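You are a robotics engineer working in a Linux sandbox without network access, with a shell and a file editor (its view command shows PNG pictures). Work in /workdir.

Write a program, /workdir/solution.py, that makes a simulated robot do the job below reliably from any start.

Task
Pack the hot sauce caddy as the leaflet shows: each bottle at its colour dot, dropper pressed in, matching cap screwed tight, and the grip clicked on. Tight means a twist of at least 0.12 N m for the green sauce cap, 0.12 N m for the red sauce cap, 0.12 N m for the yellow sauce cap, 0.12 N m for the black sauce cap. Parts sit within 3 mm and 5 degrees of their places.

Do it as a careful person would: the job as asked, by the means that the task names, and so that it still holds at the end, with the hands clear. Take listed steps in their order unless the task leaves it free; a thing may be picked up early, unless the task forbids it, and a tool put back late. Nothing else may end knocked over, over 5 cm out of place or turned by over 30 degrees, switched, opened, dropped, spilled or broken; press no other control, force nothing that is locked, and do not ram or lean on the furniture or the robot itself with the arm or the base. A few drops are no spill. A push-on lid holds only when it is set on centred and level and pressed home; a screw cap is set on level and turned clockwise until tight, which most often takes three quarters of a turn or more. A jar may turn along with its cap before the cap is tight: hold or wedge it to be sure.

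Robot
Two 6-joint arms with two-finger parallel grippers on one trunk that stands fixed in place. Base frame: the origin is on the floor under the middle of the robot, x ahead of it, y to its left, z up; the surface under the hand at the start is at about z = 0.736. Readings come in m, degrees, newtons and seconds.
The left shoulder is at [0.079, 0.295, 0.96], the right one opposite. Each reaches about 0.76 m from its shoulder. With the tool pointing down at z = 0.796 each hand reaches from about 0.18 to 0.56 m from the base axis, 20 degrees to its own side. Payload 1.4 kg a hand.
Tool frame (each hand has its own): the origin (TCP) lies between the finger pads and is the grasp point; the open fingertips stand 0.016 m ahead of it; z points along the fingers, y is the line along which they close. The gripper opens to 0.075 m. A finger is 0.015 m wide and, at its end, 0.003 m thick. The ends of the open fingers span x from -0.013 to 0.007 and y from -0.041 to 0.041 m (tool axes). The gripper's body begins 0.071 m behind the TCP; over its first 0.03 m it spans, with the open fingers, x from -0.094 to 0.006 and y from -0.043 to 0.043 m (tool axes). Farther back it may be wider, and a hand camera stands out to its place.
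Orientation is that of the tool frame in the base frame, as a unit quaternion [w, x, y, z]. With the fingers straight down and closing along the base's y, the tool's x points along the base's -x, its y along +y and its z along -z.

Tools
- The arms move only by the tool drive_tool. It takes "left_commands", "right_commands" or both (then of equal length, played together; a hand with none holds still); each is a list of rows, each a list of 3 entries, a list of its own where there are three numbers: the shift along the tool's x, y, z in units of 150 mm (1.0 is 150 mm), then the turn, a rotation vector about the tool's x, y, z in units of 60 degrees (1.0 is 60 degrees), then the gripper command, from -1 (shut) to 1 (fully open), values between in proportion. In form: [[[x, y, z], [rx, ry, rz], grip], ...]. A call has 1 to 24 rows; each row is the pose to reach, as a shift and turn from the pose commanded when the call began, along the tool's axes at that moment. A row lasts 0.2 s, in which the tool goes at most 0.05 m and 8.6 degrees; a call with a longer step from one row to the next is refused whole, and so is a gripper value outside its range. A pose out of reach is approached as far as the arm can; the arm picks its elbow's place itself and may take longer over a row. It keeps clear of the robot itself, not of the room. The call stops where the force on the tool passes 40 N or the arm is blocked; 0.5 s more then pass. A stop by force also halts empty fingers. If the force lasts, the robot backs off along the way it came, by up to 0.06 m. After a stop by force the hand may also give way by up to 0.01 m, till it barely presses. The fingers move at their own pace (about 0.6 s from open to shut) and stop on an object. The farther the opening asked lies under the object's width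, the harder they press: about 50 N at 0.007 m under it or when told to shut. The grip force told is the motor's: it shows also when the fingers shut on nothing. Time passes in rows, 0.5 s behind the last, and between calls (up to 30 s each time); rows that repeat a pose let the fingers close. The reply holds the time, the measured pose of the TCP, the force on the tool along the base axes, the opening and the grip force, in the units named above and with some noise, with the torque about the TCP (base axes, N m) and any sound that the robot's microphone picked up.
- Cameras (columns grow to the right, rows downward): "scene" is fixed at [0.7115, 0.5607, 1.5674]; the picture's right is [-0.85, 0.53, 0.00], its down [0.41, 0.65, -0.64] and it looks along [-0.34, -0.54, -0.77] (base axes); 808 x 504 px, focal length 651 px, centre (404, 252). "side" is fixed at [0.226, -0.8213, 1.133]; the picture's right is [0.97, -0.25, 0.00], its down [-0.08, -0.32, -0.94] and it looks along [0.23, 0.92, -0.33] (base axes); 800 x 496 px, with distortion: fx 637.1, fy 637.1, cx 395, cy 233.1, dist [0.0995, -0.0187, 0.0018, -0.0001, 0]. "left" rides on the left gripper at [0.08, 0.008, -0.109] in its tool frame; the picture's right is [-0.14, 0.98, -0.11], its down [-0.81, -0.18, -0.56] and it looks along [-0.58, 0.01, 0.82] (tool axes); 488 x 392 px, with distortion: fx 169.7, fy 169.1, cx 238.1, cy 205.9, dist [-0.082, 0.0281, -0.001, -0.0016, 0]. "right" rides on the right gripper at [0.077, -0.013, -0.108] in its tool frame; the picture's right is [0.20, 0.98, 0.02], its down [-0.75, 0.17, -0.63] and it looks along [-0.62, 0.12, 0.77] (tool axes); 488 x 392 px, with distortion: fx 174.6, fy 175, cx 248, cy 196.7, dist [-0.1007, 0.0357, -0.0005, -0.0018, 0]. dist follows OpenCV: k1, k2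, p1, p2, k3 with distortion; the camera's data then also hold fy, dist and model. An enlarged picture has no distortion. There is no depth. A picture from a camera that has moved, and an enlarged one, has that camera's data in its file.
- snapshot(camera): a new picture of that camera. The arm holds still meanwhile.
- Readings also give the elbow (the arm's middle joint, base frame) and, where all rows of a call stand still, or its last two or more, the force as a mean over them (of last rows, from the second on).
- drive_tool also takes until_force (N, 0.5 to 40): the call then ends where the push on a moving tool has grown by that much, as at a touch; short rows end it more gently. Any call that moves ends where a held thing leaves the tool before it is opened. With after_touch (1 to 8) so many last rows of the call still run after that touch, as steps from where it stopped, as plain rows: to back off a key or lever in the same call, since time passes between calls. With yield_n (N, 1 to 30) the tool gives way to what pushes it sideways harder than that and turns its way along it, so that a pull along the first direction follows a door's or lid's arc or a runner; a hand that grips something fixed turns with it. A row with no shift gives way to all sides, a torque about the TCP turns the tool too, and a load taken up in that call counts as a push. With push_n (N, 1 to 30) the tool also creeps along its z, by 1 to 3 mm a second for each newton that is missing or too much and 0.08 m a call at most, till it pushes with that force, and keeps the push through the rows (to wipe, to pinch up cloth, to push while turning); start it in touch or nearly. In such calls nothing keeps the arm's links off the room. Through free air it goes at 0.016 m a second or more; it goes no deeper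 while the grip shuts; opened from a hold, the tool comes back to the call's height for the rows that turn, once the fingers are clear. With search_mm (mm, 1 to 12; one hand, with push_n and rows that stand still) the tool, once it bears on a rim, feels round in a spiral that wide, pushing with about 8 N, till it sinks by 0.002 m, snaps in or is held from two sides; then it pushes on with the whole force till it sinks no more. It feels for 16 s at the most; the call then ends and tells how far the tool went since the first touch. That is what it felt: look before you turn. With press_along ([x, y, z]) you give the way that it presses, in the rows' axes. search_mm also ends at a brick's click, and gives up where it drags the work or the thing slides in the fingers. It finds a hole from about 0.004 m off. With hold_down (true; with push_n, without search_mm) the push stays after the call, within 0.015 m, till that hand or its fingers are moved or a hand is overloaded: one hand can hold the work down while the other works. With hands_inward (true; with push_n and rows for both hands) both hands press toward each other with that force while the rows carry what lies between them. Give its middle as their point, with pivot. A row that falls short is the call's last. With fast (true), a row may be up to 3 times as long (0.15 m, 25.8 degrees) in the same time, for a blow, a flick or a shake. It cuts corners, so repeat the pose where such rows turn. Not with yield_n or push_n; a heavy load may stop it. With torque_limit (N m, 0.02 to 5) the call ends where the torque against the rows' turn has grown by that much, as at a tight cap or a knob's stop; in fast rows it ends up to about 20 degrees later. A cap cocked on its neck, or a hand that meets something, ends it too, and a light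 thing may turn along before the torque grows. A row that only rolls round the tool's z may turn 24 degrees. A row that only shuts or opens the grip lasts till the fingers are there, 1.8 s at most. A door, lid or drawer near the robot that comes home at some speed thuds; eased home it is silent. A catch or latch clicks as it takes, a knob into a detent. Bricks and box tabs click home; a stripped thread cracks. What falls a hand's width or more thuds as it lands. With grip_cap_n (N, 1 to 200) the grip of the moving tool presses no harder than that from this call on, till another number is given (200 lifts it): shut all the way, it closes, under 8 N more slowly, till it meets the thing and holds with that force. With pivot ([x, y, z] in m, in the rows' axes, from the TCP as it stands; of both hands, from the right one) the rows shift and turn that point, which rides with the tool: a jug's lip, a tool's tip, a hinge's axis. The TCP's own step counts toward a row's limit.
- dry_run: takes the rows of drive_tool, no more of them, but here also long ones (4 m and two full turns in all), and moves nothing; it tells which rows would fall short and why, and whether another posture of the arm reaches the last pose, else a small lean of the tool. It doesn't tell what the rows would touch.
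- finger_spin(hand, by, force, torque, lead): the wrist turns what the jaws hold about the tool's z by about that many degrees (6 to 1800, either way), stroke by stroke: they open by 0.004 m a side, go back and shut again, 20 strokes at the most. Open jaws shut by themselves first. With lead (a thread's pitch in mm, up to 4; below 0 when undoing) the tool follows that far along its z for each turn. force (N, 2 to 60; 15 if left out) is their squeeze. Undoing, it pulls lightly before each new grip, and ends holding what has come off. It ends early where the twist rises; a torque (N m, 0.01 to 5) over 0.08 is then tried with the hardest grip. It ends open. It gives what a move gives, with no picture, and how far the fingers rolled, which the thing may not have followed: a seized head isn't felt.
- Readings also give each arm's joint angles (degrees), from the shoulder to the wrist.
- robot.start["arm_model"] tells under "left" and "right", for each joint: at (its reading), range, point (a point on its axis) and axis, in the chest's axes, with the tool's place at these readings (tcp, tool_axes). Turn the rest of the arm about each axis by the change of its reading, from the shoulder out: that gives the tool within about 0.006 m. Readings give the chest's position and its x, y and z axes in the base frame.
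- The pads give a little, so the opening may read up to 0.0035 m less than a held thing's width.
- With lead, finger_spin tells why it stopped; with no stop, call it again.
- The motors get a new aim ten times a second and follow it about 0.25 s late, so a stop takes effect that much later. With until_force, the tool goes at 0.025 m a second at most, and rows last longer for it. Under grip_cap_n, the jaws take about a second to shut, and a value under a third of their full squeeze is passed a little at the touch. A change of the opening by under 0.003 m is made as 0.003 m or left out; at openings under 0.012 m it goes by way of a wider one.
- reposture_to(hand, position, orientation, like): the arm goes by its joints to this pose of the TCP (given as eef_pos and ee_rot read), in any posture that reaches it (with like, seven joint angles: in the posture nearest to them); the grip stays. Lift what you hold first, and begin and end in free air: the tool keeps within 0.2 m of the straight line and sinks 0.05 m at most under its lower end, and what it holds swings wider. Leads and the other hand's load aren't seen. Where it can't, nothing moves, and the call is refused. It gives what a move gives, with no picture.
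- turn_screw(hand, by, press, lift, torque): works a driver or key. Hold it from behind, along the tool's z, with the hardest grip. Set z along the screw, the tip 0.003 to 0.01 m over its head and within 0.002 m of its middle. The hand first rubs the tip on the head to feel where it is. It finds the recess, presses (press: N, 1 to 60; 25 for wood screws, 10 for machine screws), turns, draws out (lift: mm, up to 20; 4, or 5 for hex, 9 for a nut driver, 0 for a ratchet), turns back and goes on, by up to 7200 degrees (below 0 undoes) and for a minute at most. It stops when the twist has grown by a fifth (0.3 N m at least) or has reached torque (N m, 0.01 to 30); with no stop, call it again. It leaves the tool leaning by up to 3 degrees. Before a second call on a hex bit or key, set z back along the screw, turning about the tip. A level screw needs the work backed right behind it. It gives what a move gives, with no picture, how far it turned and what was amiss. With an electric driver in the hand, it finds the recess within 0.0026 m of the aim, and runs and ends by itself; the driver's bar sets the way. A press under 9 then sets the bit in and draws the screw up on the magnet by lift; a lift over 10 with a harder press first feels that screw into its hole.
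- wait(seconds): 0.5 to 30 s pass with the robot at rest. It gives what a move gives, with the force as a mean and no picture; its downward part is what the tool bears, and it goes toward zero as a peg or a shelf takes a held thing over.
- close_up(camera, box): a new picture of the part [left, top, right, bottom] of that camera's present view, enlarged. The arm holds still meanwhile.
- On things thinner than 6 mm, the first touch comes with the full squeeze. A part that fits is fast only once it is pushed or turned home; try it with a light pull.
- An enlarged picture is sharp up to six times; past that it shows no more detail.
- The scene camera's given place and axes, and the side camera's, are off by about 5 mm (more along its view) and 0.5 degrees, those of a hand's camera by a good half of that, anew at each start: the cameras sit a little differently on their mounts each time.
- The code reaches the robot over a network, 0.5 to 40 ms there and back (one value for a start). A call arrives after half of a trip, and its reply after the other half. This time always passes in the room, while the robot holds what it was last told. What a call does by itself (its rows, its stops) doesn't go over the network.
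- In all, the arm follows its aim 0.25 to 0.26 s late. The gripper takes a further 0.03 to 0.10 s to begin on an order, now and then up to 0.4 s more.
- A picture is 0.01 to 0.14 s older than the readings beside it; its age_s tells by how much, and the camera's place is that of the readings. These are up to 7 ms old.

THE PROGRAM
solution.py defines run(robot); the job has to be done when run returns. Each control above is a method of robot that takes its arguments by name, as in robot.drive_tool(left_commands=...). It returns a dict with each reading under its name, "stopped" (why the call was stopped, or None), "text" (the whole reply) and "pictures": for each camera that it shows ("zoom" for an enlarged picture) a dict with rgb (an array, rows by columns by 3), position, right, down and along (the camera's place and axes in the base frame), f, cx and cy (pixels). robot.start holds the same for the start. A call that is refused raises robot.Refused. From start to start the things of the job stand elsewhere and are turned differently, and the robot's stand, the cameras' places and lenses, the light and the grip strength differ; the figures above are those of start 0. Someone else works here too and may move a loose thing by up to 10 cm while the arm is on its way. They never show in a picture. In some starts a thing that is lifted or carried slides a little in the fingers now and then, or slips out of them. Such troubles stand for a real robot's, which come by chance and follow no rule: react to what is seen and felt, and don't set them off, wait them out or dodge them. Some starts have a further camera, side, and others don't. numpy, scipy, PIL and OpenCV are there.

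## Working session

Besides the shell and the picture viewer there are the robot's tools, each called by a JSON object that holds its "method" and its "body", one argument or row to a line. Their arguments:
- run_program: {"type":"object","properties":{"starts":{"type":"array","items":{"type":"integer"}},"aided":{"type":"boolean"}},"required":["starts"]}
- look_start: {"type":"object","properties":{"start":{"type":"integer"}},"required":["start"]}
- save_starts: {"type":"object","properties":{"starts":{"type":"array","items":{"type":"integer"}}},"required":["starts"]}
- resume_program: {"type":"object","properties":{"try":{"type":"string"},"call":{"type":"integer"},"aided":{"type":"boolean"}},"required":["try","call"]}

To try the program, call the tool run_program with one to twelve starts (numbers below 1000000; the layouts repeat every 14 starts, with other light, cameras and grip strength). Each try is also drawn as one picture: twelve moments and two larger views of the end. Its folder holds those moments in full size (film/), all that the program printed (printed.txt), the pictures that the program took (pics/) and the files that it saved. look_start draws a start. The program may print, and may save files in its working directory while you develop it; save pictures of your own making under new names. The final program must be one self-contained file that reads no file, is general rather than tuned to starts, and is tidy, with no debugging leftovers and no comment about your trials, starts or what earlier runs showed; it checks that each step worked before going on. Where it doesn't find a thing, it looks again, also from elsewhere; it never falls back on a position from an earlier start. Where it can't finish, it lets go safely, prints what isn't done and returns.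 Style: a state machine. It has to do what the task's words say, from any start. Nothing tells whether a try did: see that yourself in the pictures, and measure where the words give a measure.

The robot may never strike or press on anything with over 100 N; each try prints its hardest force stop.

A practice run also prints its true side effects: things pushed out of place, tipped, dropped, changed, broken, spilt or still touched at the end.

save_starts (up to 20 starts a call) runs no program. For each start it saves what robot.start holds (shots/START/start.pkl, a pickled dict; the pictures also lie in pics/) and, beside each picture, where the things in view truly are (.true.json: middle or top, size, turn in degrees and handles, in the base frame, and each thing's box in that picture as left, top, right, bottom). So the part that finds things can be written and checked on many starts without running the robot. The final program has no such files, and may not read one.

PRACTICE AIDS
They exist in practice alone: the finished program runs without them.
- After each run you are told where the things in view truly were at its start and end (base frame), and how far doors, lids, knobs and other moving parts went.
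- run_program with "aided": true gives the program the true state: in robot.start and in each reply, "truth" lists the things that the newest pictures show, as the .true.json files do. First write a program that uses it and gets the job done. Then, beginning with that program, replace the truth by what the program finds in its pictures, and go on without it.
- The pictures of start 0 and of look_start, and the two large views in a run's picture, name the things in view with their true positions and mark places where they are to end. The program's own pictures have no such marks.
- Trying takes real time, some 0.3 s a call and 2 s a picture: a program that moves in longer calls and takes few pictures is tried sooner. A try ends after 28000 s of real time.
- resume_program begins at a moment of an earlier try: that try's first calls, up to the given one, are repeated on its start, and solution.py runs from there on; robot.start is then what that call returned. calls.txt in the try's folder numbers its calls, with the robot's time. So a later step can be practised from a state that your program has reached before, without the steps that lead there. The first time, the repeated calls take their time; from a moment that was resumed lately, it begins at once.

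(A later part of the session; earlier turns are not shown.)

```bash
cd /workdir; mkdir -p tmp; cat > dev_util.py <<'E'
import pickle, json, glob, numpy as np, cv2
def load(s): return pickle.load(open(f'/workdir/shots/{s}/start.pkl','rb'))
def truth(s):
    out={}
    for f in glob.glob(f'/workdir/shots/{s}/pics/*.true.json'):
        for t in json.load(open(f))['things']:
            out[(t['name'],tuple(t['centre']))]=t
    return sorted(out.values(),key=lambda t:t['name'])
def save(n,im): cv2.imwrite('/workdir/tmp/'+n,im[...,::-1] if im.ndim==3 else im)
def tile(ims,cols,size=None):
    if size: ims=[cv2.resize(i,size,interpolation=cv2.INTER_AREA) for i in ims]
    h=max(i.shape[0] for i in ims);w=max(i.shape[1] for i in ims)
    rows=(len(ims)+cols-1)//cols
    o=np.zeros((rows*h,cols*w,3),np.uint8)
    for k,i in enumerate(ims):
        if i.ndim==2: i=np.dstack([i]*3)
        o[k//cols*h:k//cols*h+i.shape[0],k%cols*w:k%cols*w+i.shape[1]]=i
    return o
E
python3 -c "
from dev_util import *
for s in range(14):
    d=load(s)
    print('==',s,d['left_eef_pos'],d['right_eef_pos'],d['chest position'],[(c,p['rgb'].shape,p['position'].round(2).tolist(),p['f'], p.get('model')) for c,p in d['pictures'].items()])
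    for t in truth(s): print('   ',t['name'],t['centre'],t['size'],t['yaw'],t['tilt'],t['foot_top_z'])
ims=[load(s)['pictures']['scene']['rgb'] for s in range(14)]
save('a.png',tile(ims[:6],2));save('b.png',tile(ims[6:12],2))
"
```

```text
== 0 [0.3297, 0.2175, 0.9646] [0.3181, -0.0896, 0.9652] [0.0001, 0.0, 0.9602] [('scene', (504, 808, 3), [0.71, 0.56, 1.57], 650.6, None), ('right', (392, 488, 3), [0.24, -0.1, 1.07], 174.6, 'radial'), ('left', (392, 488, 3), [0.25, 0.22, 1.07], 169.7, 'radial'), ('side', (496, 800, 3), [0.23, -0.82, 1.13], 637.1, 'radial')]
    black sauce bottle [0.575, 0.261, 0.811] [0.042, 0.042, 0.131] 97.0 0 [0.745, 0.876]
    black sauce cap [0.338, 0.138, 0.76] [0.027, 0.027, 0.028] -128.0 0 [0.745, 0.774]
    caddy grip [0.489, -0.159, 0.756] [0.08, 0.021, 0.023] -138.0 0 [0.745, 0.768]
    dropper insert [0.422, -0.325, 0.744] [0.019, 0.019, 0.017] -19.0 0 [0.735, 0.752]
    dropper insert [0.383, -0.286, 0.744] [0.019, 0.019, 0.017] -66.0 0 [0.735, 0.752]
    dropper insert [0.552, -0.295, 0.753] [0.019, 0.019, 0.017] -171.0 0 [0.745, 0.762]
    dropper insert [0.599, -0.323, 0.744] [0.019, 0.019, 0.017] 120.0 0 [0.735, 0.752]
    green sauce bottle [0.445, 0.283, 0.811] [0.042, 0.042, 0.131] 23.0 0 [0.745, 0.876]
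    green sauce cap [0.352, 0.278, 0.76] [0.027, 0.027, 0.028] -94.0 0 [0.745, 0.774]
    low divider [0.569, -0.2, 0.767] [0.105, 0.006, 0.044] 104.0 0 [0.745, 0.789]
    red sauce bottle [0.43, 0.204, 0.811] [0.042, 0.042, 0.131] 142.0 0 [0.745, 0.876]
    red sauce cap [0.381, 0.375, 0.75] [0.027, 0.027, 0.028] -63.0 0 [0.735, 0.764]
    sauce caddy [0.558, 0.03, 0.762] [0.125, 0.114, 0.052] -17.0 0 [0.735, 0.788]
    tall divider [0.617, -0.18, 0.829] [0.117, 0.006, 0.167] 103.0 0 [0.745, 0.912]
    yellow sauce bottle [0.557, 0.163, 0.811] [0.042, 0.042, 0.131] -61.0 0 [0.745, 0.876]
    yellow sauce cap [0.368, 0.182, 0.76] [0.027, 0.027, 0.028] -41.0 0 [0.745, 0.774]
== 1 [0.3023, 0.1371, 1.0025] [0.3033, -0.1333, 0.9681] [0.0001, -0.0001, 0.9599] [('scene', (504, 808, 3), [0.57, 0.66, 1.42], 575.9, None), ('right', (392, 488, 3), [0.22, -0.15, 1.08], 177.9, 'radial'), ('left', (392, 488, 3), [0.22, 0.14, 1.11], 153.1, 'radial'), ('side', (496, 800, 3), [0.27, -0.86, 1.23], 587.8, 'radial')]
    black sauce bottle [0.568, 0.28, 0.815] [0.041, 0.041, 0.13] -179.0 0 [0.75, 0.88]
    black sauce cap [0.433, 0.195, 0.765] [0.026, 0.026, 0.028] 97.0 0 [0.75, 0.779]
    caddy grip [0.475, -0.194, 0.761] [0.079, 0.021, 0.023] 161.0 0 [0.75, 0.773]
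    dropper insert [0.474, -0.31, 0.758] [0.019, 0.019, 0.016] -35.0 0 [0.75, 0.766]
    dropper insert [0.608, -0.377, 0.75] [0.019, 0.019, 0.016] -142.0 50 [0.734, 0.765]
    dropper insert [0.509, -0.399, 0.749] [0.019, 0.019, 0.016] -166.0 0 [0.74, 0.757]
    dropper insert [0.38, -0.297, 0.758] [0.019, 0.019, 0.016] 72.0 0 [0.75, 0.766]
    green sauce bottle [0.49, 0.128, 0.815] [0.041, 0.041, 0.13] 137.0 0 [0.75, 0.88]
    green sauce cap [0.374, 0.137, 0.765] [0.026, 0.026, 0.028] -177.0 0 [0.75, 0.779]
    low divider [0.541, -0.249, 0.772] [0.104, 0.006, 0.043] 77.0 0 [0.75, 0.793]
    red sauce bottle [0.619, 0.187, 0.815] [0.041, 0.041, 0.13] 132.0 0 [0.75, 0.88]
    red sauce cap [0.37, 0.292, 0.765] [0.026, 0.026, 0.028] -127.0 0 [0.75, 0.779]
    sauce caddy [0.594, -0.051, 0.766] [0.124, 0.113, 0.052] -94.0 0 [0.741, 0.792]
    tall divider [0.582, -0.276, 0.833] [0.116, 0.006, 0.166] 76.0 0 [0.75, 0.916]
    yellow sauce bottle [0.468, 0.243, 0.815] [0.041, 0.041, 0.13] -8.0 0 [0.75, 0.88]
    yellow sauce cap [0.413, 0.105, 0.765] [0.026, 0.026, 0.028] -81.0 0 [0.75, 0.779]
== 2 [0.2836, 0.179, 1.0265] [0.2834, -0.4295, 0.973] [-0.0, 0.0, 0.96] [('scene', (504, 808, 3), [0.61, 0.63, 1.39], 624.3, None), ('right', (392, 488, 3), [0.2, -0.43, 1.08], 167.0, 'radial'), ('left', (392, 488, 3), [0.2, 0.19, 1.13], 157.5, 'radial'), ('side', (496, 800, 3), [0.02, 0.74, 1.08], 680.4, 'radial')]
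    black sauce bottle [0.563, 0.201, 0.823] [0.042, 0.042, 0.131] 11.0 0 [0.758, 0.888]
    black sauce cap [0.353, 0.261, 0.772] [0.026, 0.026, 0.028] 42.0 0 [0.758, 0.786]
    caddy grip [0.397, -0.223, 0.768] [0.079, 0.021, 0.023] -176.0 0 [0.757, 0.779]
    dropper insert [0.437, -0.397, 0.755] [0.019, 0.019, 0.017] -42.0 0 [0.747, 0.764]
    dropper insert [0.37, -0.394, 0.755] [0.019, 0.019, 0.017] 101.0 0 [0.747, 0.764]
    dropper insert [0.544, -0.273, 0.765] [0.019, 0.019, 0.017] -88.0 0 [0.757, 0.773]
    dropper insert [0.334, -0.308, 0.765] [0.019, 0.019, 0.017] 90.0 0 [0.757, 0.773]
    green sauce bottle [0.438, 0.241, 0.823] [0.042, 0.042, 0.131] -80.0 0 [0.758, 0.888]
    green sauce cap [0.325, 0.192, 0.772] [0.026, 0.026, 0.028] 156.0 0 [0.758, 0.786]
    low divider [0.451, -0.268, 0.778] [0.105, 0.006, 0.044] 75.0 0 [0.757, 0.8]
    red sauce bottle [0.42, 0.134, 0.823] [0.042, 0.042, 0.131] 87.0 0 [0.758, 0.888]
    red sauce cap [0.366, 0.313, 0.772] [0.026, 0.026, 0.028] 152.0 0 [0.758, 0.786]
    sauce caddy [0.496, -0.066, 0.773] [0.125, 0.113, 0.052] 147.0 0 [0.747, 0.799]
    tall divider [0.515, -0.285, 0.84] [0.116, 0.006, 0.166] 75.0 0 [0.757, 0.923]
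    yellow sauce bottle [0.518, 0.117, 0.823] [0.042, 0.042, 0.131] -79.0 0 [0.758, 0.888]
    yellow sauce cap [0.381, 0.169, 0.772] [0.026, 0.026, 0.028] -10.0 0 [0.758, 0.786]
== 3 [0.2785, 0.1837, 1.023] [0.2951, -0.409, 0.9622] [-0.0003, -0.0, 0.9599] [('scene', (504, 808, 3), [0.63, -0.66, 1.5], 557.8, None), ('right', (392, 488, 3), [0.22, -0.42, 1.07], 201.1, 'radial'), ('left', (392, 488, 3), [0.2, 0.19, 1.13], 154.4, 'radial'), ('side', (496, 800, 3), [0.03, 0.84, 1.2], 623.2, 'radial')]
    black sauce bottle [0.488, 0.204, 0.81] [0.042, 0.042, 0.133] -177.0 0 [0.744, 0.876]
    black sauce cap [0.413, 0.268, 0.758] [0.027, 0.027, 0.029] -89.0 0 [0.744, 0.772]
    caddy grip [0.452, -0.077, 0.755] [0.081, 0.021, 0.023] 142.0 0 [0.743, 0.767]
    dropper insert [0.442, -0.253, 0.752] [0.02, 0.02, 0.017] 44.0 0 [0.743, 0.76]
    dropper insert [0.364, -0.094, 0.742] [0.02, 0.02, 0.017] 77.0 0 [0.734, 0.751]
    dropper insert [0.535, -0.289, 0.742] [0.02, 0.02, 0.017] -43.0 0 [0.734, 0.751]
    dropper insert [0.633, -0.229, 0.742] [0.02, 0.02, 0.017] 44.0 0 [0.734, 0.751]
    green sauce bottle [0.513, 0.287, 0.81] [0.042, 0.042, 0.133] 59.0 0 [0.744, 0.876]
    green sauce cap [0.398, 0.306, 0.758] [0.027, 0.027, 0.029] 20.0 0 [0.744, 0.772]
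    low divider [0.524, -0.172, 0.766] [0.107, 0.006, 0.044] 81.0 0 [0.743, 0.788]
    red sauce bottle [0.624, 0.279, 0.81] [0.042, 0.042, 0.133] 135.0 0 [0.744, 0.876]
    red sauce cap [0.483, 0.474, 0.748] [0.027, 0.027, 0.029] 124.0 0 [0.734, 0.763]
    sauce caddy [0.524, 0.031, 0.76] [0.127, 0.115, 0.053] -26.0 0 [0.734, 0.787]
    tall divider [0.569, -0.164, 0.828] [0.118, 0.006, 0.169] 83.0 0 [0.743, 0.913]
    yellow sauce bottle [0.584, 0.231, 0.81] [0.042, 0.042, 0.133] 77.0 0 [0.744, 0.876]
    yellow sauce cap [0.42, 0.226, 0.758] [0.027, 0.027, 0.029] 83.0 0 [0.744, 0.772]
== 4 [0.3032, 0.1335, 0.9966] [0.316, -0.1028, 0.9722] [-0.0, -0.0001, 0.9599] [('scene', (504, 808, 3), [0.04, 0.69, 1.35], 644.1, None), ('right', (392, 488, 3), [0.23, -0.11, 1.08], 167.7, 'radial'), ('left', (392, 488, 3), [0.22, 0.15, 1.1], 169.1, 'radial'), ('side', (496, 800, 3), [0.14, -1.17, 1.22], 680.4, 'radial')]
    black sauce bottle [0.41, 0.23, 0.823] [0.047, 0.047, 0.148] 75.0 0 [0.749, 0.897]
    black sauce cap [0.339, 0.18, 0.765] [0.03, 0.03, 0.032] 150.0 0 [0.749, 0.781]
    caddy grip [0.417, -0.257, 0.763] [0.09, 0.024, 0.026] 114.0 0 [0.75, 0.776]
    dropper insert [0.522, -0.279, 0.759] [0.022, 0.022, 0.019] 6.0 0 [0.75, 0.769]
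    dropper insert [0.323, -0.268, 0.759] [0.022, 0.022, 0.019] 117.0 0 [0.75, 0.769]
    dropper insert [0.379, -0.339, 0.759] [0.022, 0.022, 0.019] 161.0 0 [0.75, 0.769]
    dropper insert [0.431, -0.161, 0.759] [0.022, 0.022, 0.019] 145.0 0 [0.75, 0.769]
    green sauce bottle [0.463, 0.162, 0.823] [0.047, 0.047, 0.148] 142.0 0 [0.749, 0.897]
    green sauce cap [0.351, 0.104, 0.765] [0.03, 0.03, 0.032] -83.0 0 [0.749, 0.781]
    low divider [0.481, -0.27, 0.775] [0.119, 0.006, 0.049] 89.0 0 [0.75, 0.799]
    red sauce bottle [0.532, 0.239, 0.823] [0.047, 0.047, 0.148] -12.0 0 [0.749, 0.897]
    red sauce cap [0.298, 0.329, 0.755] [0.03, 0.03, 0.032] 18.0 0 [0.739, 0.772]
    sauce caddy [0.509, -0.038, 0.769] [0.142, 0.129, 0.059] -178.0 0 [0.739, 0.798]
    tall divider [0.556, -0.272, 0.845] [0.132, 0.006, 0.189] 89.0 0 [0.75, 0.939]
    yellow sauce bottle [0.553, 0.172, 0.823] [0.047, 0.047, 0.148] 111.0 0 [0.749, 0.897]
    yellow sauce cap [0.295, 0.093, 0.755] [0.03, 0.03, 0.032] 39.0 0 [0.739, 0.772]
== 5 [0.3251, 0.2259, 0.9766] [0.2943, -0.4093, 0.9744] [0.0001, -0.0001, 0.9598] [('scene', (504, 808, 3), [0.64, -0.57, 1.59], 516.2, None), ('right', (392, 488, 3), [0.21, -0.41, 1.08], 156.1, 'radial'), ('left', (392, 488, 3), [0.24, 0.24, 1.08], 192.0, 'radial'), ('side', (496, 800, 3), [0.1, 0.83, 1.19], 629.7, 'radial')]
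    black sauce bottle [0.528, 0.265, 0.829] [0.046, 0.046, 0.145] 100.0 0 [0.756, 0.902]
    black sauce cap [0.398, 0.281, 0.772] [0.03, 0.03, 0.032] -123.0 0 [0.756, 0.788]
    caddy grip [0.45, -0.224, 0.769] [0.089, 0.023, 0.025] -115.0 0 [0.756, 0.782]
    dropper insert [0.561, -0.096, 0.765] [0.021, 0.021, 0.018] 110.0 0 [0.756, 0.775]
    dropper insert [0.49, -0.34, 0.755] [0.021, 0.021, 0.018] -64.0 0 [0.746, 0.764]
    dropper insert [0.487, -0.277, 0.765] [0.021, 0.021, 0.018] -160.0 0 [0.756, 0.775]
    dropper insert [0.356, -0.258, 0.765] [0.021, 0.021, 0.018] -99.0 0 [0.756, 0.775]
    green sauce bottle [0.658, 0.291, 0.829] [0.046, 0.046, 0.145] -67.0 0 [0.756, 0.902]
    green sauce cap [0.358, 0.242, 0.76] [0.03, 0.03, 0.032] -93.0 90 [0.743, 0.778]
    low divider [0.516, -0.196, 0.78] [0.117, 0.006, 0.048] 98.0 0 [0.756, 0.805]
    red sauce bottle [0.581, 0.171, 0.829] [0.046, 0.046, 0.145] 149.0 0 [0.756, 0.902]
    red sauce cap [0.444, 0.432, 0.762] [0.03, 0.03, 0.032] 7.0 0 [0.746, 0.777]
    sauce caddy [0.528, 0.037, 0.775] [0.139, 0.126, 0.058] -79.0 0 [0.746, 0.804]
    tall divider [0.567, -0.186, 0.849] [0.129, 0.006, 0.185] 105.0 0 [0.756, 0.942]
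    yellow sauce bottle [0.67, 0.166, 0.829] [0.046, 0.046, 0.145] -131.0 0 [0.756, 0.902]
    yellow sauce cap [0.455, 0.217, 0.772] [0.03, 0.03, 0.032] -51.0 0 [0.756, 0.788]
== 6 [0.282, 0.2755, 0.9651] [0.3021, -0.3969, 0.9877] [-0.0001, 0.0, 0.9602] [('scene', (504, 808, 3), [0.79, -0.66, 1.88], 692.4, None), ('right', (392, 488, 3), [0.22, -0.4, 1.1], 162.8, 'radial'), ('left', (392, 488, 3), [0.2, 0.28, 1.08], 182.1, 'radial'), ('side', (496, 800, 3), [-0.22, 1.02, 1.31], 687.2, 'radial')]
    black sauce bottle [0.539, 0.327, 0.812] [0.042, 0.042, 0.131] -50.0 0 [0.747, 0.877]
    black sauce cap [0.356, 0.206, 0.761] [0.026, 0.026, 0.028] -115.0 0 [0.747, 0.775]
    caddy grip [0.471, -0.155, 0.757] [0.079, 0.021, 0.023] 97.0 0 [0.745, 0.768]
    dropper insert [0.561, -0.281, 0.754] [0.019, 0.019, 0.017] -30.0 0 [0.745, 0.762]
    dropper insert [0.505, -0.305, 0.744] [0.019, 0.019, 0.017] -103.0 0 [0.736, 0.753]
    dropper insert [0.409, -0.173, 0.754] [0.019, 0.019, 0.017] -115.0 0 [0.745, 0.762]
    dropper insert [0.478, -0.236, 0.754] [0.019, 0.019, 0.017] 75.0 0 [0.745, 0.762]
    green sauce bottle [0.582, 0.273, 0.812] [0.042, 0.042, 0.131] -27.0 0 [0.747, 0.877]
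    green sauce cap [0.346, 0.244, 0.761] [0.026, 0.026, 0.028] -27.0 0 [0.747, 0.775]
    low divider [0.541, -0.19, 0.767] [0.105, 0.006, 0.044] 82.0 0 [0.745, 0.789]
    red sauce bottle [0.433, 0.301, 0.812] [0.042, 0.042, 0.131] 50.0 0 [0.747, 0.877]
    red sauce cap [0.346, 0.406, 0.75] [0.026, 0.026, 0.028] 47.0 0 [0.736, 0.764]
    sauce caddy [0.584, 0.091, 0.762] [0.125, 0.114, 0.052] 101.0 0 [0.736, 0.788]
    tall divider [0.628, -0.196, 0.829] [0.116, 0.006, 0.167] 80.0 0 [0.745, 0.912]
    yellow sauce bottle [0.543, 0.209, 0.812] [0.042, 0.042, 0.131] -117.0 0 [0.747, 0.877]
    yellow sauce cap [0.37, 0.155, 0.761] [0.026, 0.026, 0.028] -82.0 0 [0.747, 0.775]
== 7 [0.3258, 0.2225, 0.98] [0.2836, -0.4291, 1.0124] [0.0001, 0.0002, 0.9601] [('scene', (504, 808, 3), [-0.11, 0.95, 1.6], 692.4, None), ('right', (392, 488, 3), [0.2, -0.44, 1.12], 174.6, 'radial'), ('left', (392, 488, 3), [0.24, 0.23, 1.09], 171.8, 'radial'), ('side', (496, 800, 3), [0.38, -0.9, 1.09], 667.0, 'radial')]
    black sauce bottle [0.587, 0.204, 0.829] [0.045, 0.045, 0.14] 88.0 0 [0.759, 0.899]
    black sauce cap [0.328, 0.233, 0.774] [0.028, 0.028, 0.03] -90.0 0 [0.759, 0.789]
    caddy grip [0.428, -0.177, 0.772] [0.085, 0.022, 0.024] 42.0 0 [0.76, 0.784]
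    dropper insert [0.367, -0.163, 0.771] [0.021, 0.021, 0.018] -134.0 0 [0.762, 0.779]
    dropper insert [0.445, -0.331, 0.768] [0.021, 0.021, 0.018] -32.0 0 [0.76, 0.777]
    dropper insert [0.543, -0.325, 0.768] [0.021, 0.021, 0.018] 31.0 0 [0.76, 0.777]
    dropper insert [0.362, -0.239, 0.768] [0.021, 0.021, 0.018] -174.0 0 [0.76, 0.777]
    green sauce bottle [0.446, 0.288, 0.829] [0.045, 0.045, 0.14] 132.0 0 [0.759, 0.899]
    green sauce cap [0.383, 0.126, 0.774] [0.028, 0.028, 0.03] -92.0 0 [0.759, 0.789]
    low divider [0.504, -0.229, 0.783] [0.112, 0.006, 0.047] 94.0 0 [0.76, 0.806]
    red sauce bottle [0.469, 0.149, 0.829] [0.045, 0.045, 0.14] 14.0 0 [0.759, 0.899]
    red sauce cap [0.402, 0.415, 0.765] [0.028, 0.028, 0.03] 40.0 0 [0.749, 0.78]
    sauce caddy [0.487, -0.014, 0.777] [0.134, 0.122, 0.056] 140.0 0 [0.749, 0.805]
    tall divider [0.575, -0.224, 0.849] [0.124, 0.006, 0.178] 94.0 0 [0.76, 0.938]
    yellow sauce bottle [0.684, 0.357, 0.769] [0.045, 0.045, 0.14] -83.0 92 [0.737, 0.802]
    yellow sauce cap [0.353, 0.196, 0.774] [0.028, 0.028, 0.03] 7.0 0 [0.759, 0.789]
== 8 [0.3128, 0.1151, 0.9722] [0.2552, -0.0907, 1.0002] [-0.0001, 0.0003, 0.96] [('scene', (504, 808, 3), [0.19, -0.81, 1.37], 556.7, None), ('right', (392, 488, 3), [0.17, -0.1, 1.11], 176.9, 'radial'), ('left', (392, 488, 3), [0.23, 0.12, 1.08], 180.3, 'radial'), ('side', (496, 800, 3), [0.16, 0.7, 1.19], 673.6, 'radial')]
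    black sauce bottle [0.587, 0.14, 0.82] [0.044, 0.044, 0.137] 122.0 0 [0.751, 0.888]
    black sauce cap [0.338, 0.168, 0.766] [0.028, 0.028, 0.03] -64.0 0 [0.751, 0.781]
    caddy grip [0.418, -0.359, 0.762] [0.083, 0.022, 0.024] -78.0 0 [0.751, 0.774]
    dropper insert [0.349, -0.448, 0.749] [0.02, 0.02, 0.017] 12.0 0 [0.741, 0.758]
    dropper insert [0.303, -0.269, 0.749] [0.02, 0.02, 0.017] 74.0 0 [0.741, 0.758]
    dropper insert [0.289, -0.327, 0.749] [0.02, 0.02, 0.017] 105.0 0 [0.741, 0.758]
    dropper insert [0.384, -0.274, 0.759] [0.02, 0.02, 0.017] 134.0 0 [0.751, 0.768]
    green sauce bottle [0.462, 0.16, 0.82] [0.044, 0.044, 0.137] 176.0 0 [0.751, 0.888]
    green sauce cap [0.37, 0.091, 0.766] [0.028, 0.028, 0.03] -169.0 0 [0.751, 0.781]
    low divider [0.478, -0.325, 0.773] [0.11, 0.006, 0.046] 84.0 0 [0.751, 0.796]
    red sauce bottle [0.603, 0.084, 0.82] [0.044, 0.044, 0.137] 89.0 0 [0.751, 0.888]
    red sauce cap [0.384, 0.259, 0.766] [0.028, 0.028, 0.03] 160.0 0 [0.751, 0.781]
    sauce caddy [0.518, -0.097, 0.768] [0.131, 0.119, 0.055] 137.0 0 [0.741, 0.795]
    tall divider [0.547, -0.332, 0.838] [0.122, 0.006, 0.175] 84.0 0 [0.751, 0.925]
    yellow sauce bottle [0.466, 0.083, 0.82] [0.044, 0.044, 0.137] 121.0 0 [0.751, 0.888]
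    yellow sauce cap [0.39, 0.141, 0.766] [0.028, 0.028, 0.03] -147.0 0 [0.751, 0.781]
== 9 [0.3243, 0.2267, 0.9698] [0.2927, -0.4146, 0.9683] [0.0001, 0.0001, 0.9602] [('scene', (504, 808, 3), [0.41, -0.53, 1.66], 592.0, None), ('right', (392, 488, 3), [0.21, -0.43, 1.08], 163.6, 'radial'), ('left', (392, 488, 3), [0.24, 0.23, 1.08], 170.7, 'radial'), ('side', (496, 800, 3), [-0.15, 1.11, 1.11], 667.0, 'radial')]
    black sauce bottle [0.582, 0.288, 0.822] [0.046, 0.046, 0.145] 107.0 0 [0.749, 0.895]
    black sauce cap [0.393, 0.308, 0.765] [0.03, 0.03, 0.032] -153.0 0 [0.749, 0.781]
    caddy grip [0.409, -0.189, 0.762] [0.089, 0.023, 0.025] 47.0 0 [0.749, 0.774]
    dropper insert [0.4, -0.129, 0.758] [0.022, 0.022, 0.018] -67.0 0 [0.749, 0.768]
    dropper insert [0.618, -0.203, 0.758] [0.022, 0.022, 0.018] -54.0 0 [0.749, 0.768]
    dropper insert [0.451, -0.288, 0.758] [0.022, 0.022, 0.018] 136.0 0 [0.749, 0.768]
    dropper insert [0.365, -0.258, 0.758] [0.022, 0.022, 0.018] 92.0 0 [0.749, 0.768]
    green sauce bottle [0.505, 0.201, 0.822] [0.046, 0.046, 0.145] -142.0 0 [0.749, 0.895]
    green sauce cap [0.407, 0.236, 0.765] [0.03, 0.03, 0.032] -98.0 0 [0.749, 0.781]
    low divider [0.503, -0.206, 0.773] [0.117, 0.006, 0.048] 73.0 0 [0.749, 0.798]
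    red sauce bottle [0.583, 0.171, 0.822] [0.046, 0.046, 0.145] -83.0 0 [0.749, 0.895]
    red sauce cap [0.402, 0.411, 0.754] [0.03, 0.03, 0.032] 162.0 0 [0.739, 0.77]
    sauce caddy [0.535, 0.013, 0.768] [0.139, 0.127, 0.058] -17.0 0 [0.739, 0.797]
    tall divider [0.574, -0.228, 0.842] [0.129, 0.006, 0.186] 73.0 0 [0.749, 0.935]
    yellow sauce bottle [0.478, 0.303, 0.822] [0.046, 0.046, 0.145] 110.0 0 [0.749, 0.895]
    yellow sauce cap [0.372, 0.192, 0.765] [0.03, 0.03, 0.032] 94.0 0 [0.749, 0.781]
== 10 [0.2887, 0.3326, 1.0273] [0.3151, -0.3528, 0.9707] [0.0, 0.0, 0.96] [('scene', (504, 808, 3), [0.15, -0.41, 1.67], 489.5, None), ('right', (392, 488, 3), [0.23, -0.36, 1.08], 180.6, 'radial'), ('left', (392, 488, 3), [0.21, 0.34, 1.13], 169.8, 'radial'), ('side', (496, 800, 3), [-0.02, 0.87, 1.28], 567.1, 'radial')]
    black sauce bottle [0.472, 0.321, 0.826] [0.044, 0.044, 0.138] -104.0 0 [0.757, 0.895]
    black sauce cap [0.393, 0.407, 0.772] [0.028, 0.028, 0.03] 157.0 0 [0.757, 0.787]
    bottle board [0.471, 0.4, 0.752] [0.22, 0.287, 0.01] -85.0 0 [0.747, 0.757]
    caddy grip [0.481, -0.112, 0.769] [0.084, 0.022, 0.024] -57.0 0 [0.757, 0.781]
    dropper insert [0.435, -0.059, 0.766] [0.02, 0.02, 0.017] -170.0 50 [0.75, 0.783]
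    dropper insert [0.532, -0.082, 0.765] [0.02, 0.02, 0.017] 69.0 0 [0.757, 0.774]
    dropper insert [0.387, -0.023, 0.765] [0.02, 0.02, 0.017] -25.0 0 [0.757, 0.774]
    green sauce bottle [0.568, 0.345, 0.826] [0.044, 0.044, 0.138] 142.0 0 [0.757, 0.895]
    green sauce cap [0.341, 0.333, 0.772] [0.028, 0.028, 0.03] 126.0 0 [0.757, 0.787]
    low divider [0.564, -0.069, 0.78] [0.111, 0.006, 0.046] 110.0 0 [0.757, 0.802]
    red sauce bottle [0.567, 0.424, 0.826] [0.044, 0.044, 0.138] 114.0 0 [0.757, 0.895]
    red sauce cap [0.36, 0.553, 0.762] [0.028, 0.028, 0.03] 36.0 0 [0.747, 0.777]
    sauce caddy [0.512, 0.14, 0.774] [0.132, 0.12, 0.055] 168.0 0 [0.747, 0.801]
    tall divider [0.63, -0.045, 0.844] [0.123, 0.006, 0.176] 110.0 0 [0.757, 0.932]
    yellow sauce bottle [0.456, 0.439, 0.826] [0.044, 0.044, 0.138] -75.0 0 [0.757, 0.895]
    yellow sauce cap [0.362, 0.297, 0.772] [0.028, 0.028, 0.03] 19.0 0 [0.757, 0.787]
== 11 [0.2974, 0.2619, 0.9734] [0.2993, -0.3957, 0.9699] [-0.0001, -0.0001, 0.9599] [('scene', (504, 808, 3), [0.74, -0.47, 1.55], 526.0, None), ('right', (392, 488, 3), [0.22, -0.4, 1.08], 148.3, 'radial'), ('left', (392, 488, 3), [0.22, 0.27, 1.08], 172.0, 'radial'), ('side', (496, 800, 3), [-0.01, -0.76, 1.19], 673.6, 'radial')]
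    black sauce bottle [0.434, 0.295, 0.822] [0.044, 0.044, 0.137] -7.0 0 [0.754, 0.891]
    black sauce cap [0.306, 0.201, 0.769] [0.028, 0.028, 0.03] -81.0 0 [0.754, 0.784]
    caddy grip [0.413, -0.134, 0.766] [0.083, 0.022, 0.024] -19.0 0 [0.754, 0.777]
    dropper insert [0.45, -0.249, 0.762] [0.02, 0.02, 0.017] 20.0 0 [0.754, 0.771]
    dropper insert [0.597, -0.189, 0.762] [0.02, 0.02, 0.017] -102.0 0 [0.754, 0.771]
    dropper insert [0.32, -0.209, 0.754] [0.02, 0.02, 0.017] -29.0 18 [0.741, 0.766]
    dropper insert [0.513, -0.313, 0.752] [0.02, 0.02, 0.017] 151.0 0 [0.744, 0.761]
    green sauce bottle [0.497, 0.26, 0.822] [0.044, 0.044, 0.137] -138.0 0 [0.754, 0.891]
    green sauce cap [0.39, 0.243, 0.769] [0.028, 0.028, 0.03] -74.0 0 [0.754, 0.784]
    low divider [0.486, -0.156, 0.776] [0.11, 0.006, 0.046] 101.0 0 [0.754, 0.799]
    red sauce bottle [0.442, 0.228, 0.822] [0.044, 0.044, 0.137] 7.0 0 [0.754, 0.891]
    red sauce cap [0.391, 0.4, 0.759] [0.028, 0.028, 0.03] 129.0 0 [0.744, 0.773]
    sauce caddy [0.452, 0.043, 0.771] [0.131, 0.119, 0.054] -5.0 0 [0.744, 0.798]
    tall divider [0.534, -0.161, 0.841] [0.122, 0.006, 0.174] 109.0 0 [0.754, 0.928]
    yellow sauce bottle [0.509, 0.339, 0.822] [0.044, 0.044, 0.137] -63.0 0 [0.754, 0.891]
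    yellow sauce cap [0.312, 0.3, 0.769] [0.028, 0.028, 0.03] 114.0 0 [0.754, 0.784]
== 12 [0.3424, 0.1952, 0.9593] [0.3134, -0.1052, 0.9601] [0.0, -0.0, 0.96] [('scene', (504, 808, 3), [0.67, 0.58, 1.46], 617.5, None), ('right', (392, 488, 3), [0.23, -0.12, 1.07], 141.5, 'radial'), ('left', (392, 488, 3), [0.26, 0.2, 1.07], 192.3, 'radial'), ('side', (496, 800, 3), [0.16, -0.84, 1.17], 567.6, 'radial')]
    black sauce bottle [0.512, 0.195, 0.804] [0.041, 0.041, 0.128] 24.0 0 [0.74, 0.868]
    black sauce cap [0.351, 0.146, 0.754] [0.026, 0.026, 0.028] 10.0 0 [0.74, 0.768]
    caddy grip [0.401, -0.29, 0.751] [0.078, 0.02, 0.022] 89.0 0 [0.74, 0.762]
    dropper insert [0.372, -0.358, 0.748] [0.019, 0.019, 0.016] 99.0 0 [0.74, 0.756]
    dropper insert [0.495, -0.412, 0.748] [0.019, 0.019, 0.016] -5.0 0 [0.74, 0.756]
    dropper insert [0.543, -0.248, 0.748] [0.019, 0.019, 0.016] -24.0 0 [0.74, 0.756]
    dropper insert [0.331, -0.415, 0.739] [0.019, 0.019, 0.016] -90.0 0 [0.731, 0.747]
    green sauce bottle [0.658, 0.145, 0.748] [0.041, 0.041, 0.128] 88.0 92 [0.719, 0.778]
    green sauce cap [0.347, 0.205, 0.754] [0.026, 0.026, 0.028] -158.0 0 [0.74, 0.768]
    low divider [0.461, -0.317, 0.761] [0.103, 0.006, 0.043] 73.0 0 [0.74, 0.782]
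    red sauce bottle [0.439, 0.137, 0.804] [0.041, 0.041, 0.128] 7.0 0 [0.74, 0.868]
    red sauce cap [0.436, 0.316, 0.744] [0.026, 0.026, 0.028] 53.0 0 [0.731, 0.758]
    sauce caddy [0.424, -0.056, 0.756] [0.122, 0.111, 0.051] -91.0 0 [0.731, 0.781]
    tall divider [0.538, -0.343, 0.821] [0.114, 0.006, 0.163] 75.0 0 [0.74, 0.903]
    yellow sauce bottle [0.438, 0.208, 0.804] [0.041, 0.041, 0.128] 3.0 0 [0.74, 0.868]
    yellow sauce cap [0.318, 0.071, 0.754] [0.026, 0.026, 0.028] -148.0 0 [0.74, 0.768]
== 13 [0.3138, 0.3014, 0.9722] [0.2985, -0.3978, 0.9702] [-0.0, -0.0001, 0.9603] [('scene', (504, 808, 3), [0.75, 0.58, 1.56], 556.9, None), ('right', (392, 488, 3), [0.21, -0.41, 1.08], 177.0, 'radial'), ('left', (392, 488, 3), [0.23, 0.3, 1.08], 155.2, 'radial'), ('side', (496, 800, 3), [0.19, 0.9, 1.11], 639.2, 'radial')]
    black sauce bottle [0.538, 0.194, 0.82] [0.042, 0.042, 0.133] 159.0 0 [0.753, 0.886]
    black sauce cap [0.331, 0.264, 0.756] [0.027, 0.027, 0.029] -76.0 90 [0.742, 0.771]
    caddy grip [0.433, -0.187, 0.764] [0.081, 0.021, 0.023] 54.0 0 [0.753, 0.776]
    dropper insert [0.424, -0.287, 0.761] [0.02, 0.02, 0.017] 137.0 0 [0.753, 0.769]
    dropper insert [0.308, -0.319, 0.751] [0.02, 0.02, 0.017] 35.0 0 [0.743, 0.76]
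    dropper insert [0.355, -0.164, 0.761] [0.02, 0.02, 0.017] 178.0 0 [0.753, 0.769]
    dropper insert [0.573, -0.305, 0.761] [0.02, 0.02, 0.017] 158.0 0 [0.753, 0.769]
    green sauce bottle [0.595, 0.328, 0.82] [0.042, 0.042, 0.133] 117.0 0 [0.753, 0.886]
    green sauce cap [0.426, 0.259, 0.767] [0.027, 0.027, 0.029] -170.0 0 [0.753, 0.782]
    low divider [0.494, -0.229, 0.775] [0.107, 0.006, 0.044] 70.0 0 [0.753, 0.797]
    red sauce bottle [0.607, 0.263, 0.82] [0.042, 0.042, 0.133] -64.0 0 [0.753, 0.886]
    red sauce cap [0.42, 0.446, 0.757] [0.027, 0.027, 0.029] 170.0 0 [0.743, 0.772]
    sauce caddy [0.535, 0.033, 0.769] [0.127, 0.116, 0.053] 113.0 0 [0.743, 0.796]
    tall divider [0.558, -0.252, 0.837] [0.119, 0.006, 0.17] 70.0 0 [0.753, 0.922]
    yellow sauce bottle [0.478, 0.288, 0.82] [0.042, 0.042, 0.133] -119.0 0 [0.753, 0.886]
    yellow sauce cap [0.336, 0.172, 0.757] [0.027, 0.027, 0.029] -128.0 0 [0.743, 0.772]
```

View /workdir/tmp/a.png

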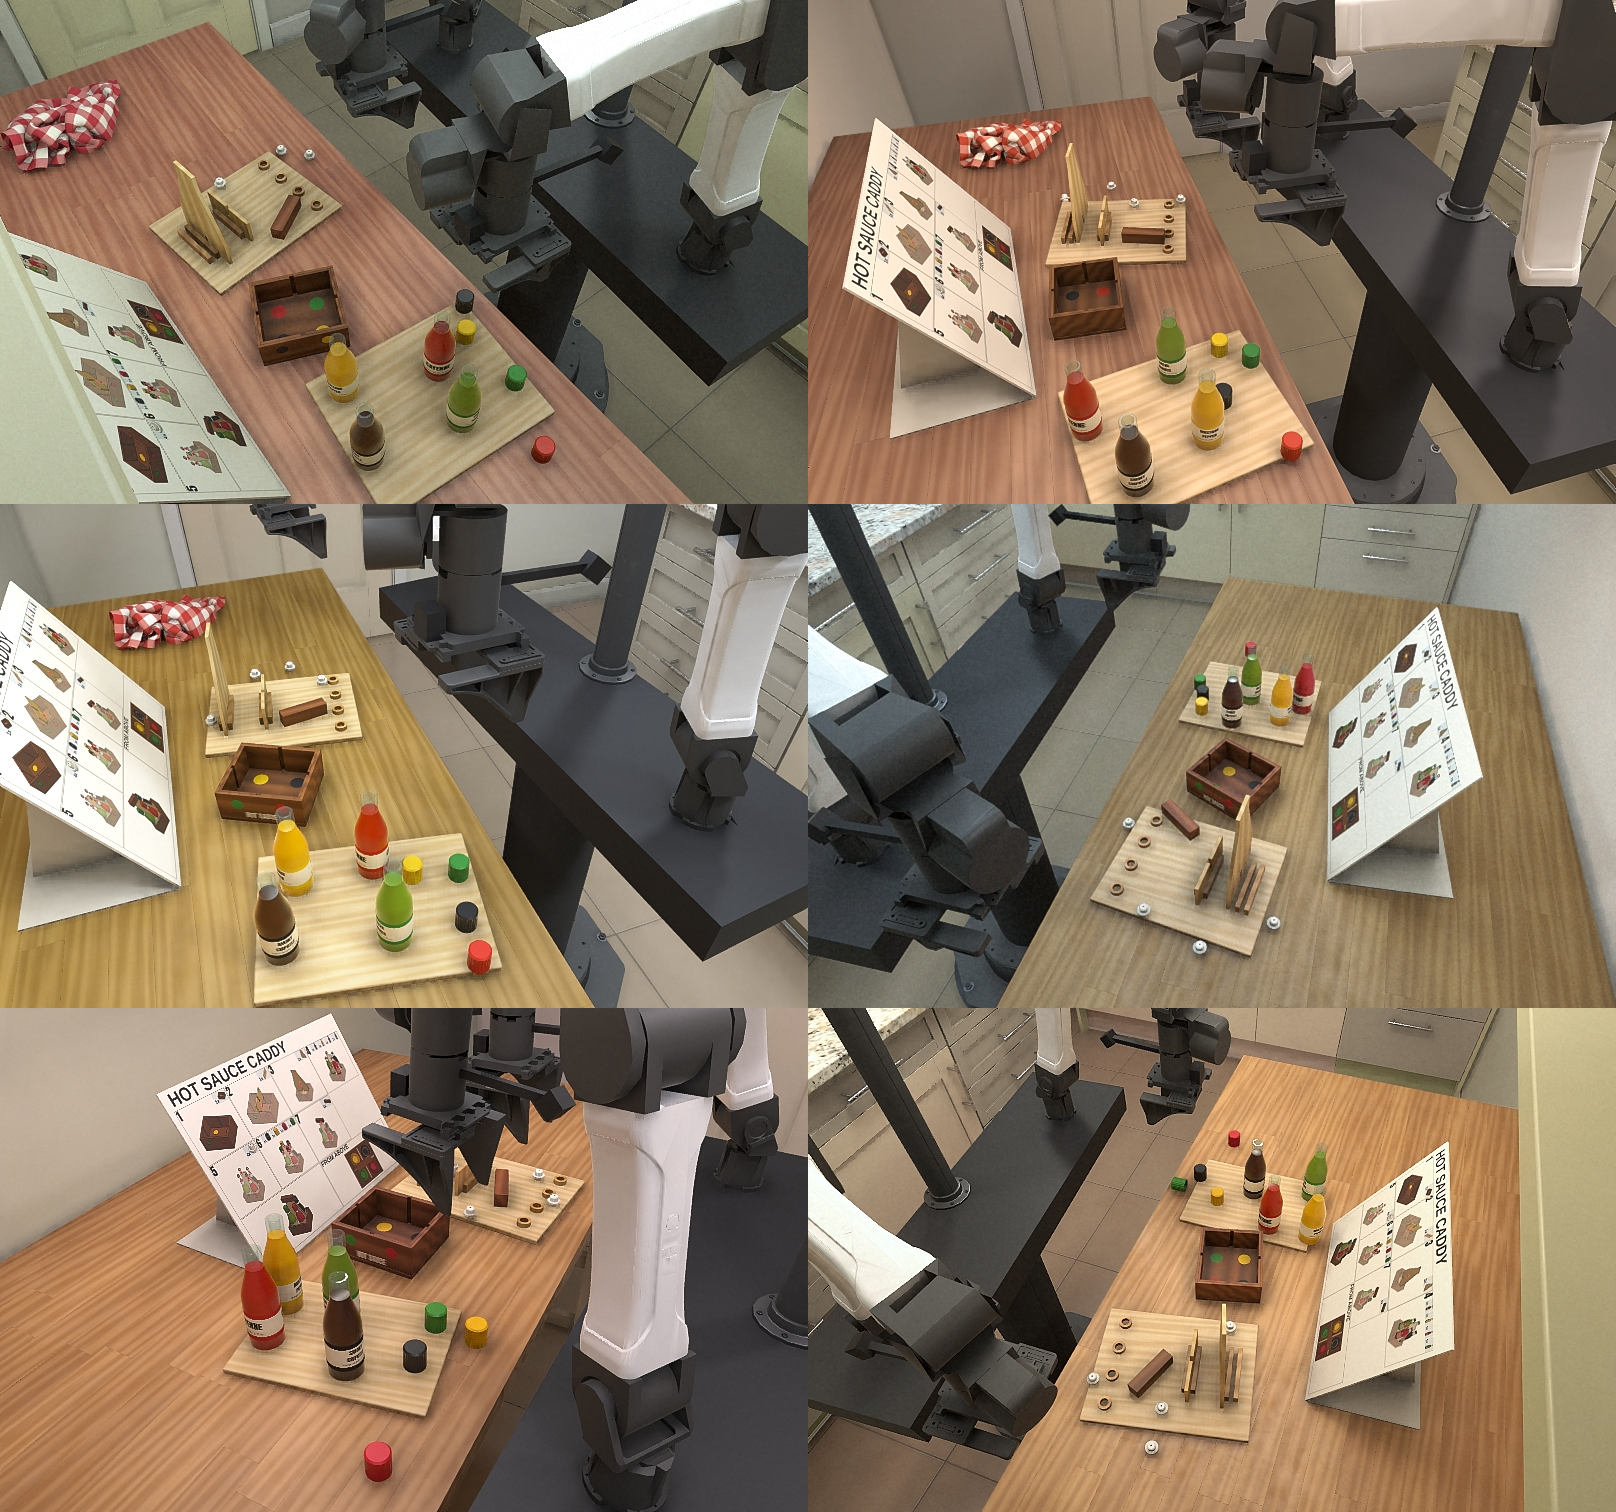

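```bash
cd /workdir; cat > solution.py <<'E'
import pickle
def run(robot):
    for cam,box in [('side',[480,80,780,320]),('side',[400,215,540,315]),('side',[480,190,640,380]),('side',[390,290,520,440]),('side',[290,140,460,280]),('scene',[240,255,360,375]),('scene',[160,140,340,280]),('scene',[400,280,570,470])]:
        r=robot.close_up(camera=cam,box=box)
        p=r['pictures']['zoom']
        print(cam,box,{k:(v if k!='rgb' else v.shape) for k,v in p.items()}, r['text'])
    print([m for m in dir(robot) if not m.startswith('_')])
    print(robot.start['truth'])
E
```

```text
(no output)
```

{"method": "run_program", "body": {
  "starts": [0],
  "aided": true
}}

```text
start 0: the program ran to its end; ended at 0 s after 8 calls; force stops 0; side effects: none; picture: runs/002_start0/film.png
truly, at the start (base frame, m): sauce caddy middle [0.558, 0.03, 0.762], turned -17.0 degrees; low divider middle [0.569, -0.2, 0.767], turned 104.0 degrees; tall divider middle [0.617, -0.18, 0.829], turned 103.0 degrees; green sauce bottle middle [0.445, 0.283, 0.811], turned 23.0 degrees; red sauce bottle middle [0.43, 0.204, 0.811], turned 142.0 degrees; yellow sauce bottle middle [0.557, 0.163, 0.811], turned -61.0 degrees; black sauce bottle middle [0.575, 0.261, 0.811], turned 97.0 degrees; caddy grip middle [0.489, -0.159, 0.756], turned -138.0 degrees; dropper insert middle [0.422, -0.325, 0.744], turned -19.0 degrees; green sauce cap middle [0.352, 0.278, 0.76], turned -94.0 degrees; dropper insert middle [0.383, -0.286, 0.744], turned -66.0 degrees; red sauce cap middle [0.381, 0.375, 0.75], turned -63.0 degrees; dropper insert middle [0.552, -0.295, 0.753], turned -171.0 degrees; yellow sauce cap middle [0.368, 0.182, 0.76], turned -41.0 degrees; dropper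 insert middle [0.599, -0.323, 0.744], turned 120.0 degrees; black sauce cap middle [0.338, 0.138, 0.76], turned -128.0 degrees
truly, at the end (base frame, m): sauce caddy middle [0.558, 0.03, 0.762], turned -17.0 degrees; low divider middle [0.569, -0.2, 0.767], turned 104.0 degrees; tall divider middle [0.617, -0.18, 0.829], turned 103.0 degrees; green sauce bottle middle [0.445, 0.283, 0.811], turned 23.0 degrees; red sauce bottle middle [0.43, 0.204, 0.811], turned 142.0 degrees; yellow sauce bottle middle [0.557, 0.163, 0.811], turned -61.0 degrees; black sauce bottle middle [0.575, 0.261, 0.811], turned 97.0 degrees; caddy grip middle [0.489, -0.159, 0.756], turned -138.0 degrees; dropper insert middle [0.422, -0.325, 0.744], turned -19.0 degrees; green sauce cap middle [0.352, 0.278, 0.76], turned -94.0 degrees; dropper insert middle [0.383, -0.286, 0.744], turned -66.0 degrees; red sauce cap middle [0.381, 0.375, 0.75], turned -63.0 degrees; dropper insert middle [0.552, -0.295, 0.753], turned -171.0 degrees; yellow sauce cap middle [0.368, 0.182, 0.76], turned -41.0 degrees; dropper insert middle [0.599, -0.323, 0.744], turned 120.0 degrees; black sauce cap middle [0.338, 0.138, 0.76], turned -128.0 degrees
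f': 1725.9, 'cx': 189.1, 'cy': -74.3, 'age_s': 0.021, 'rgb': (504, 808, 3)} 2.65 times; it has an f, cx and cy of its own
['Refused', 'start']
[{'name': 'sauce caddy', 'centre': [0.558, 0.03, 0.762], 'size': [0.125, 0.114, 0.052], 'yaw': -17.0, 'tilt': 0, 'foot_top_z': [0.735, 0.788]}, {'name': 'low divider', 'centre': [0.569, -0.2, 0.767], 'size': [0.105, 0.006, 0.044], 'yaw': 104.0, 'tilt': 0, 'foot_top_z': [0.745, 0.789]}, {'name': 'tall divider', 'centre': [0.617, -0.18, 0.829], 'size': [0.117, 0.006, 0.167], 'yaw': 103.0, 'tilt': 0, 'foot_top_z': [0.745, 0.912]}, {'name': 'green sauce bottle', 'centre': [0.445, 0.283, 0.811], 'size': [0.042, 0.042, 0.131], 'yaw': 23.0, 'tilt': 0, 'foot_top_z': [0.745, 0.876]}, {'name': 'red sauce bottle', 'centre': [0.43, 0.204, 0.811], 'size': [0.042, 0.042, 0.131], 'yaw': 142.0, 'tilt': 0, 'foot_top_z': [0.745, 0.876]}, {'name': 'yellow sauce bottle', 'centre': [0.557, 0.163, 0.811], 'size': [0.042, 0.042, 0.131], 'yaw': -61.0, 'tilt': 0, 'foot_top_z': [0.745, 0.876]}, {'name': 'black sauce bottle', 'centre': [0.575, 0.261, 0.811], 'size': [0.042, 0.042, 0.131], 'yaw': 97.0, 'tilt': 0, 'foot_top_z': [0.745, 0.876]}, {'name': 'caddy grip', 'centre': [0.489, -0.159, 0.756], 'size': [0.08, 0.021, 0.023], 'yaw': -138.0, 'tilt': 0, 'foot_top_z': [0.745, 0.768]}, {'name': 'dropper insert', 'centre': [0.422, -0.325, 0.744], 'size': [0.019, 0.019, 0.017], 'yaw': -19.0, 'tilt': 0, 'foot_top_z': [0.735, 0.752]}, {'name': 'green sauce cap', 'centre': [0.352, 0.278, 0.76], 'size': [0.027, 0.027, 0.028], 'yaw': -94.0, 'tilt': 0, 'foot_top_z': [0.745, 0.774]}, {'name': 'dropper insert', 'centre': [0.383, -0.286, 0.744], 'size': [0.019, 0.019, 0.017], 'yaw': -66.0, 'tilt': 0, 'foot_top_z': [0.735, 0.752]}, {'name': 'red sauce cap', 'centre': [0.381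, 0.375, 0.75], 'size': [0.027, 0.027, 0.028], 'yaw': -63.0, 'tilt': 0, 'foot_top_z': [0.735, 0.764]}, {'name': 'dropper insert', 'centre': [0.552, -0.295, 0.753], 'size': [0.019, 0.019, 0.017], 'yaw': -171.0, 'tilt': 0, 'foot_top_z': [0.745, 0.762]}, {'name': 'yellow sauce cap', 'centre': [0.368, 0.182, 0.76], 'size': [0.027, 0.027, 0.028], 'yaw': -41.0, 'tilt': 0, 'foot_top_z': [0.745, 0.774]}, {'name': 'dropper insert', 'centre': [0.599, -0.323, 0.744], 'size': [0.019, 0.019, 0.017], 'yaw': 120.0, 'tilt': 0, 'foot_top_z': [0.735, 0.752]}, {'name': 'black sauce cap', 'centre': [0.338, 0.138, 0.76], 'size': [0.027, 0.027, 0.028], 'yaw': -128.0, 'tilt': 0, 'foot_top_z': [0.745, 0.774]}]
```

```bash
cd /workdir; ls -R runs/002_start0; head -c 1500 runs/002_start0/printed.txt; cat runs/002_start0/calls.txt
```

```text
runs/002_start0:
calls.txt
film
film.png
pics
printed.txt
solution.py

runs/002_start0/film:
00_0s.png
01_0s.png
02_0s.png
03_0s.png
04_0s.png
05_0s.png
06_0s.png
07_0s.png
08_0s.png
09_0s.png
10_0s.png
11_0s.png

runs/002_start0/pics:
000_left.json
000_left.png
000_right.json
000_right.png
000_scene.json
000_scene.png
000_side.json
000_side.png
001_zoom.json
001_zoom.png
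002_zoom.json
002_zoom.png
003_zoom.json
003_zoom.png
004_zoom.json
004_zoom.png
005_zoom.json
005_zoom.png
006_zoom.json
006_zoom.png
007_zoom.json
007_zoom.png
008_zoom.json
008_zoom.png
side [480, 80, 780, 320] {'position': array([ 0.226 , -0.8213,  1.133 ]), 'right': array([ 0.9689, -0.2475,  0.    ]), 'down': array([-0.0812, -0.318 , -0.9446]), 'along': array([ 0.2338,  0.9152, -0.3282]), 'f': 1332.2, 'cx': -71.9, 'cy': 318.1, 'age_s': 0.046, 'rgb': (499, 800, 3)} 2.09 times; it has an f, cx and cy of its own
side [400, 215, 540, 315] {'position': array([ 0.226 , -0.8213,  1.133 ]), 'right': array([ 0.9689, -0.2475,  0.    ]), 'down': array([-0.0812, -0.318 , -0.9446]), 'along': array([ 0.2338,  0.9152, -0.3282]), 'f': 3186.6, 'cx': 26.6, 'cy': 90.4, 'age_s': 0.03, 'rgb': (499, 800, 3)} 5.00 times; it has an f, cx and cy of its own
side [480, 190, 640, 380] {'position': array([ 0.226 , -0.8213,  1.133 ]), 'right': array([ 0.9689, -0.2475,  0.    ]), 'down': array([-0.0812, -0.318 , -0.9446]), 'along': array([ 0.2338,  0.9152, -0.3282]), 'f': 1685.5, 'cx': -31.4, 'cy': 113.7, 'age_s': 0.047, 'rgb': (499, 800, 3)} 2.65 times; it has an f, cx and cy of its own
side [390, 290, 520, 440] {'position': array([ 0.226 , -0.8213,  1.133 ]), 'right': array([ 0.9689, -0.2475,  0.    ]), 'down': array([-0.0812, -0.318 , -0.9446]), 'along': array([ 0.2338,  0.9152, -0.3282]), 'f': 2150.1, 'cx': 198.4, 'cy': -191.1, 'age_s': 0.03, 'rgb': (499, 800, 3)} 3.37 times; it has an f, cx and cy of its own
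side [290, 140, 460, 280] {'position': array([ 0.226 , -0.8213,  1.133 ]), 'right': array([ 0.9689, -0.2475,  0.    ]), 'down': array([-0.0812, -0.318 , -0.9446]), 'along': arr1 0.1 s close_up
2 0.1 s close_up
3 0.1 s close_up
4 0.2 s close_up
5 0.2 s close_up
6 0.3 s close_up
7 0.3 s close_up
8 0.4 s close_up
```

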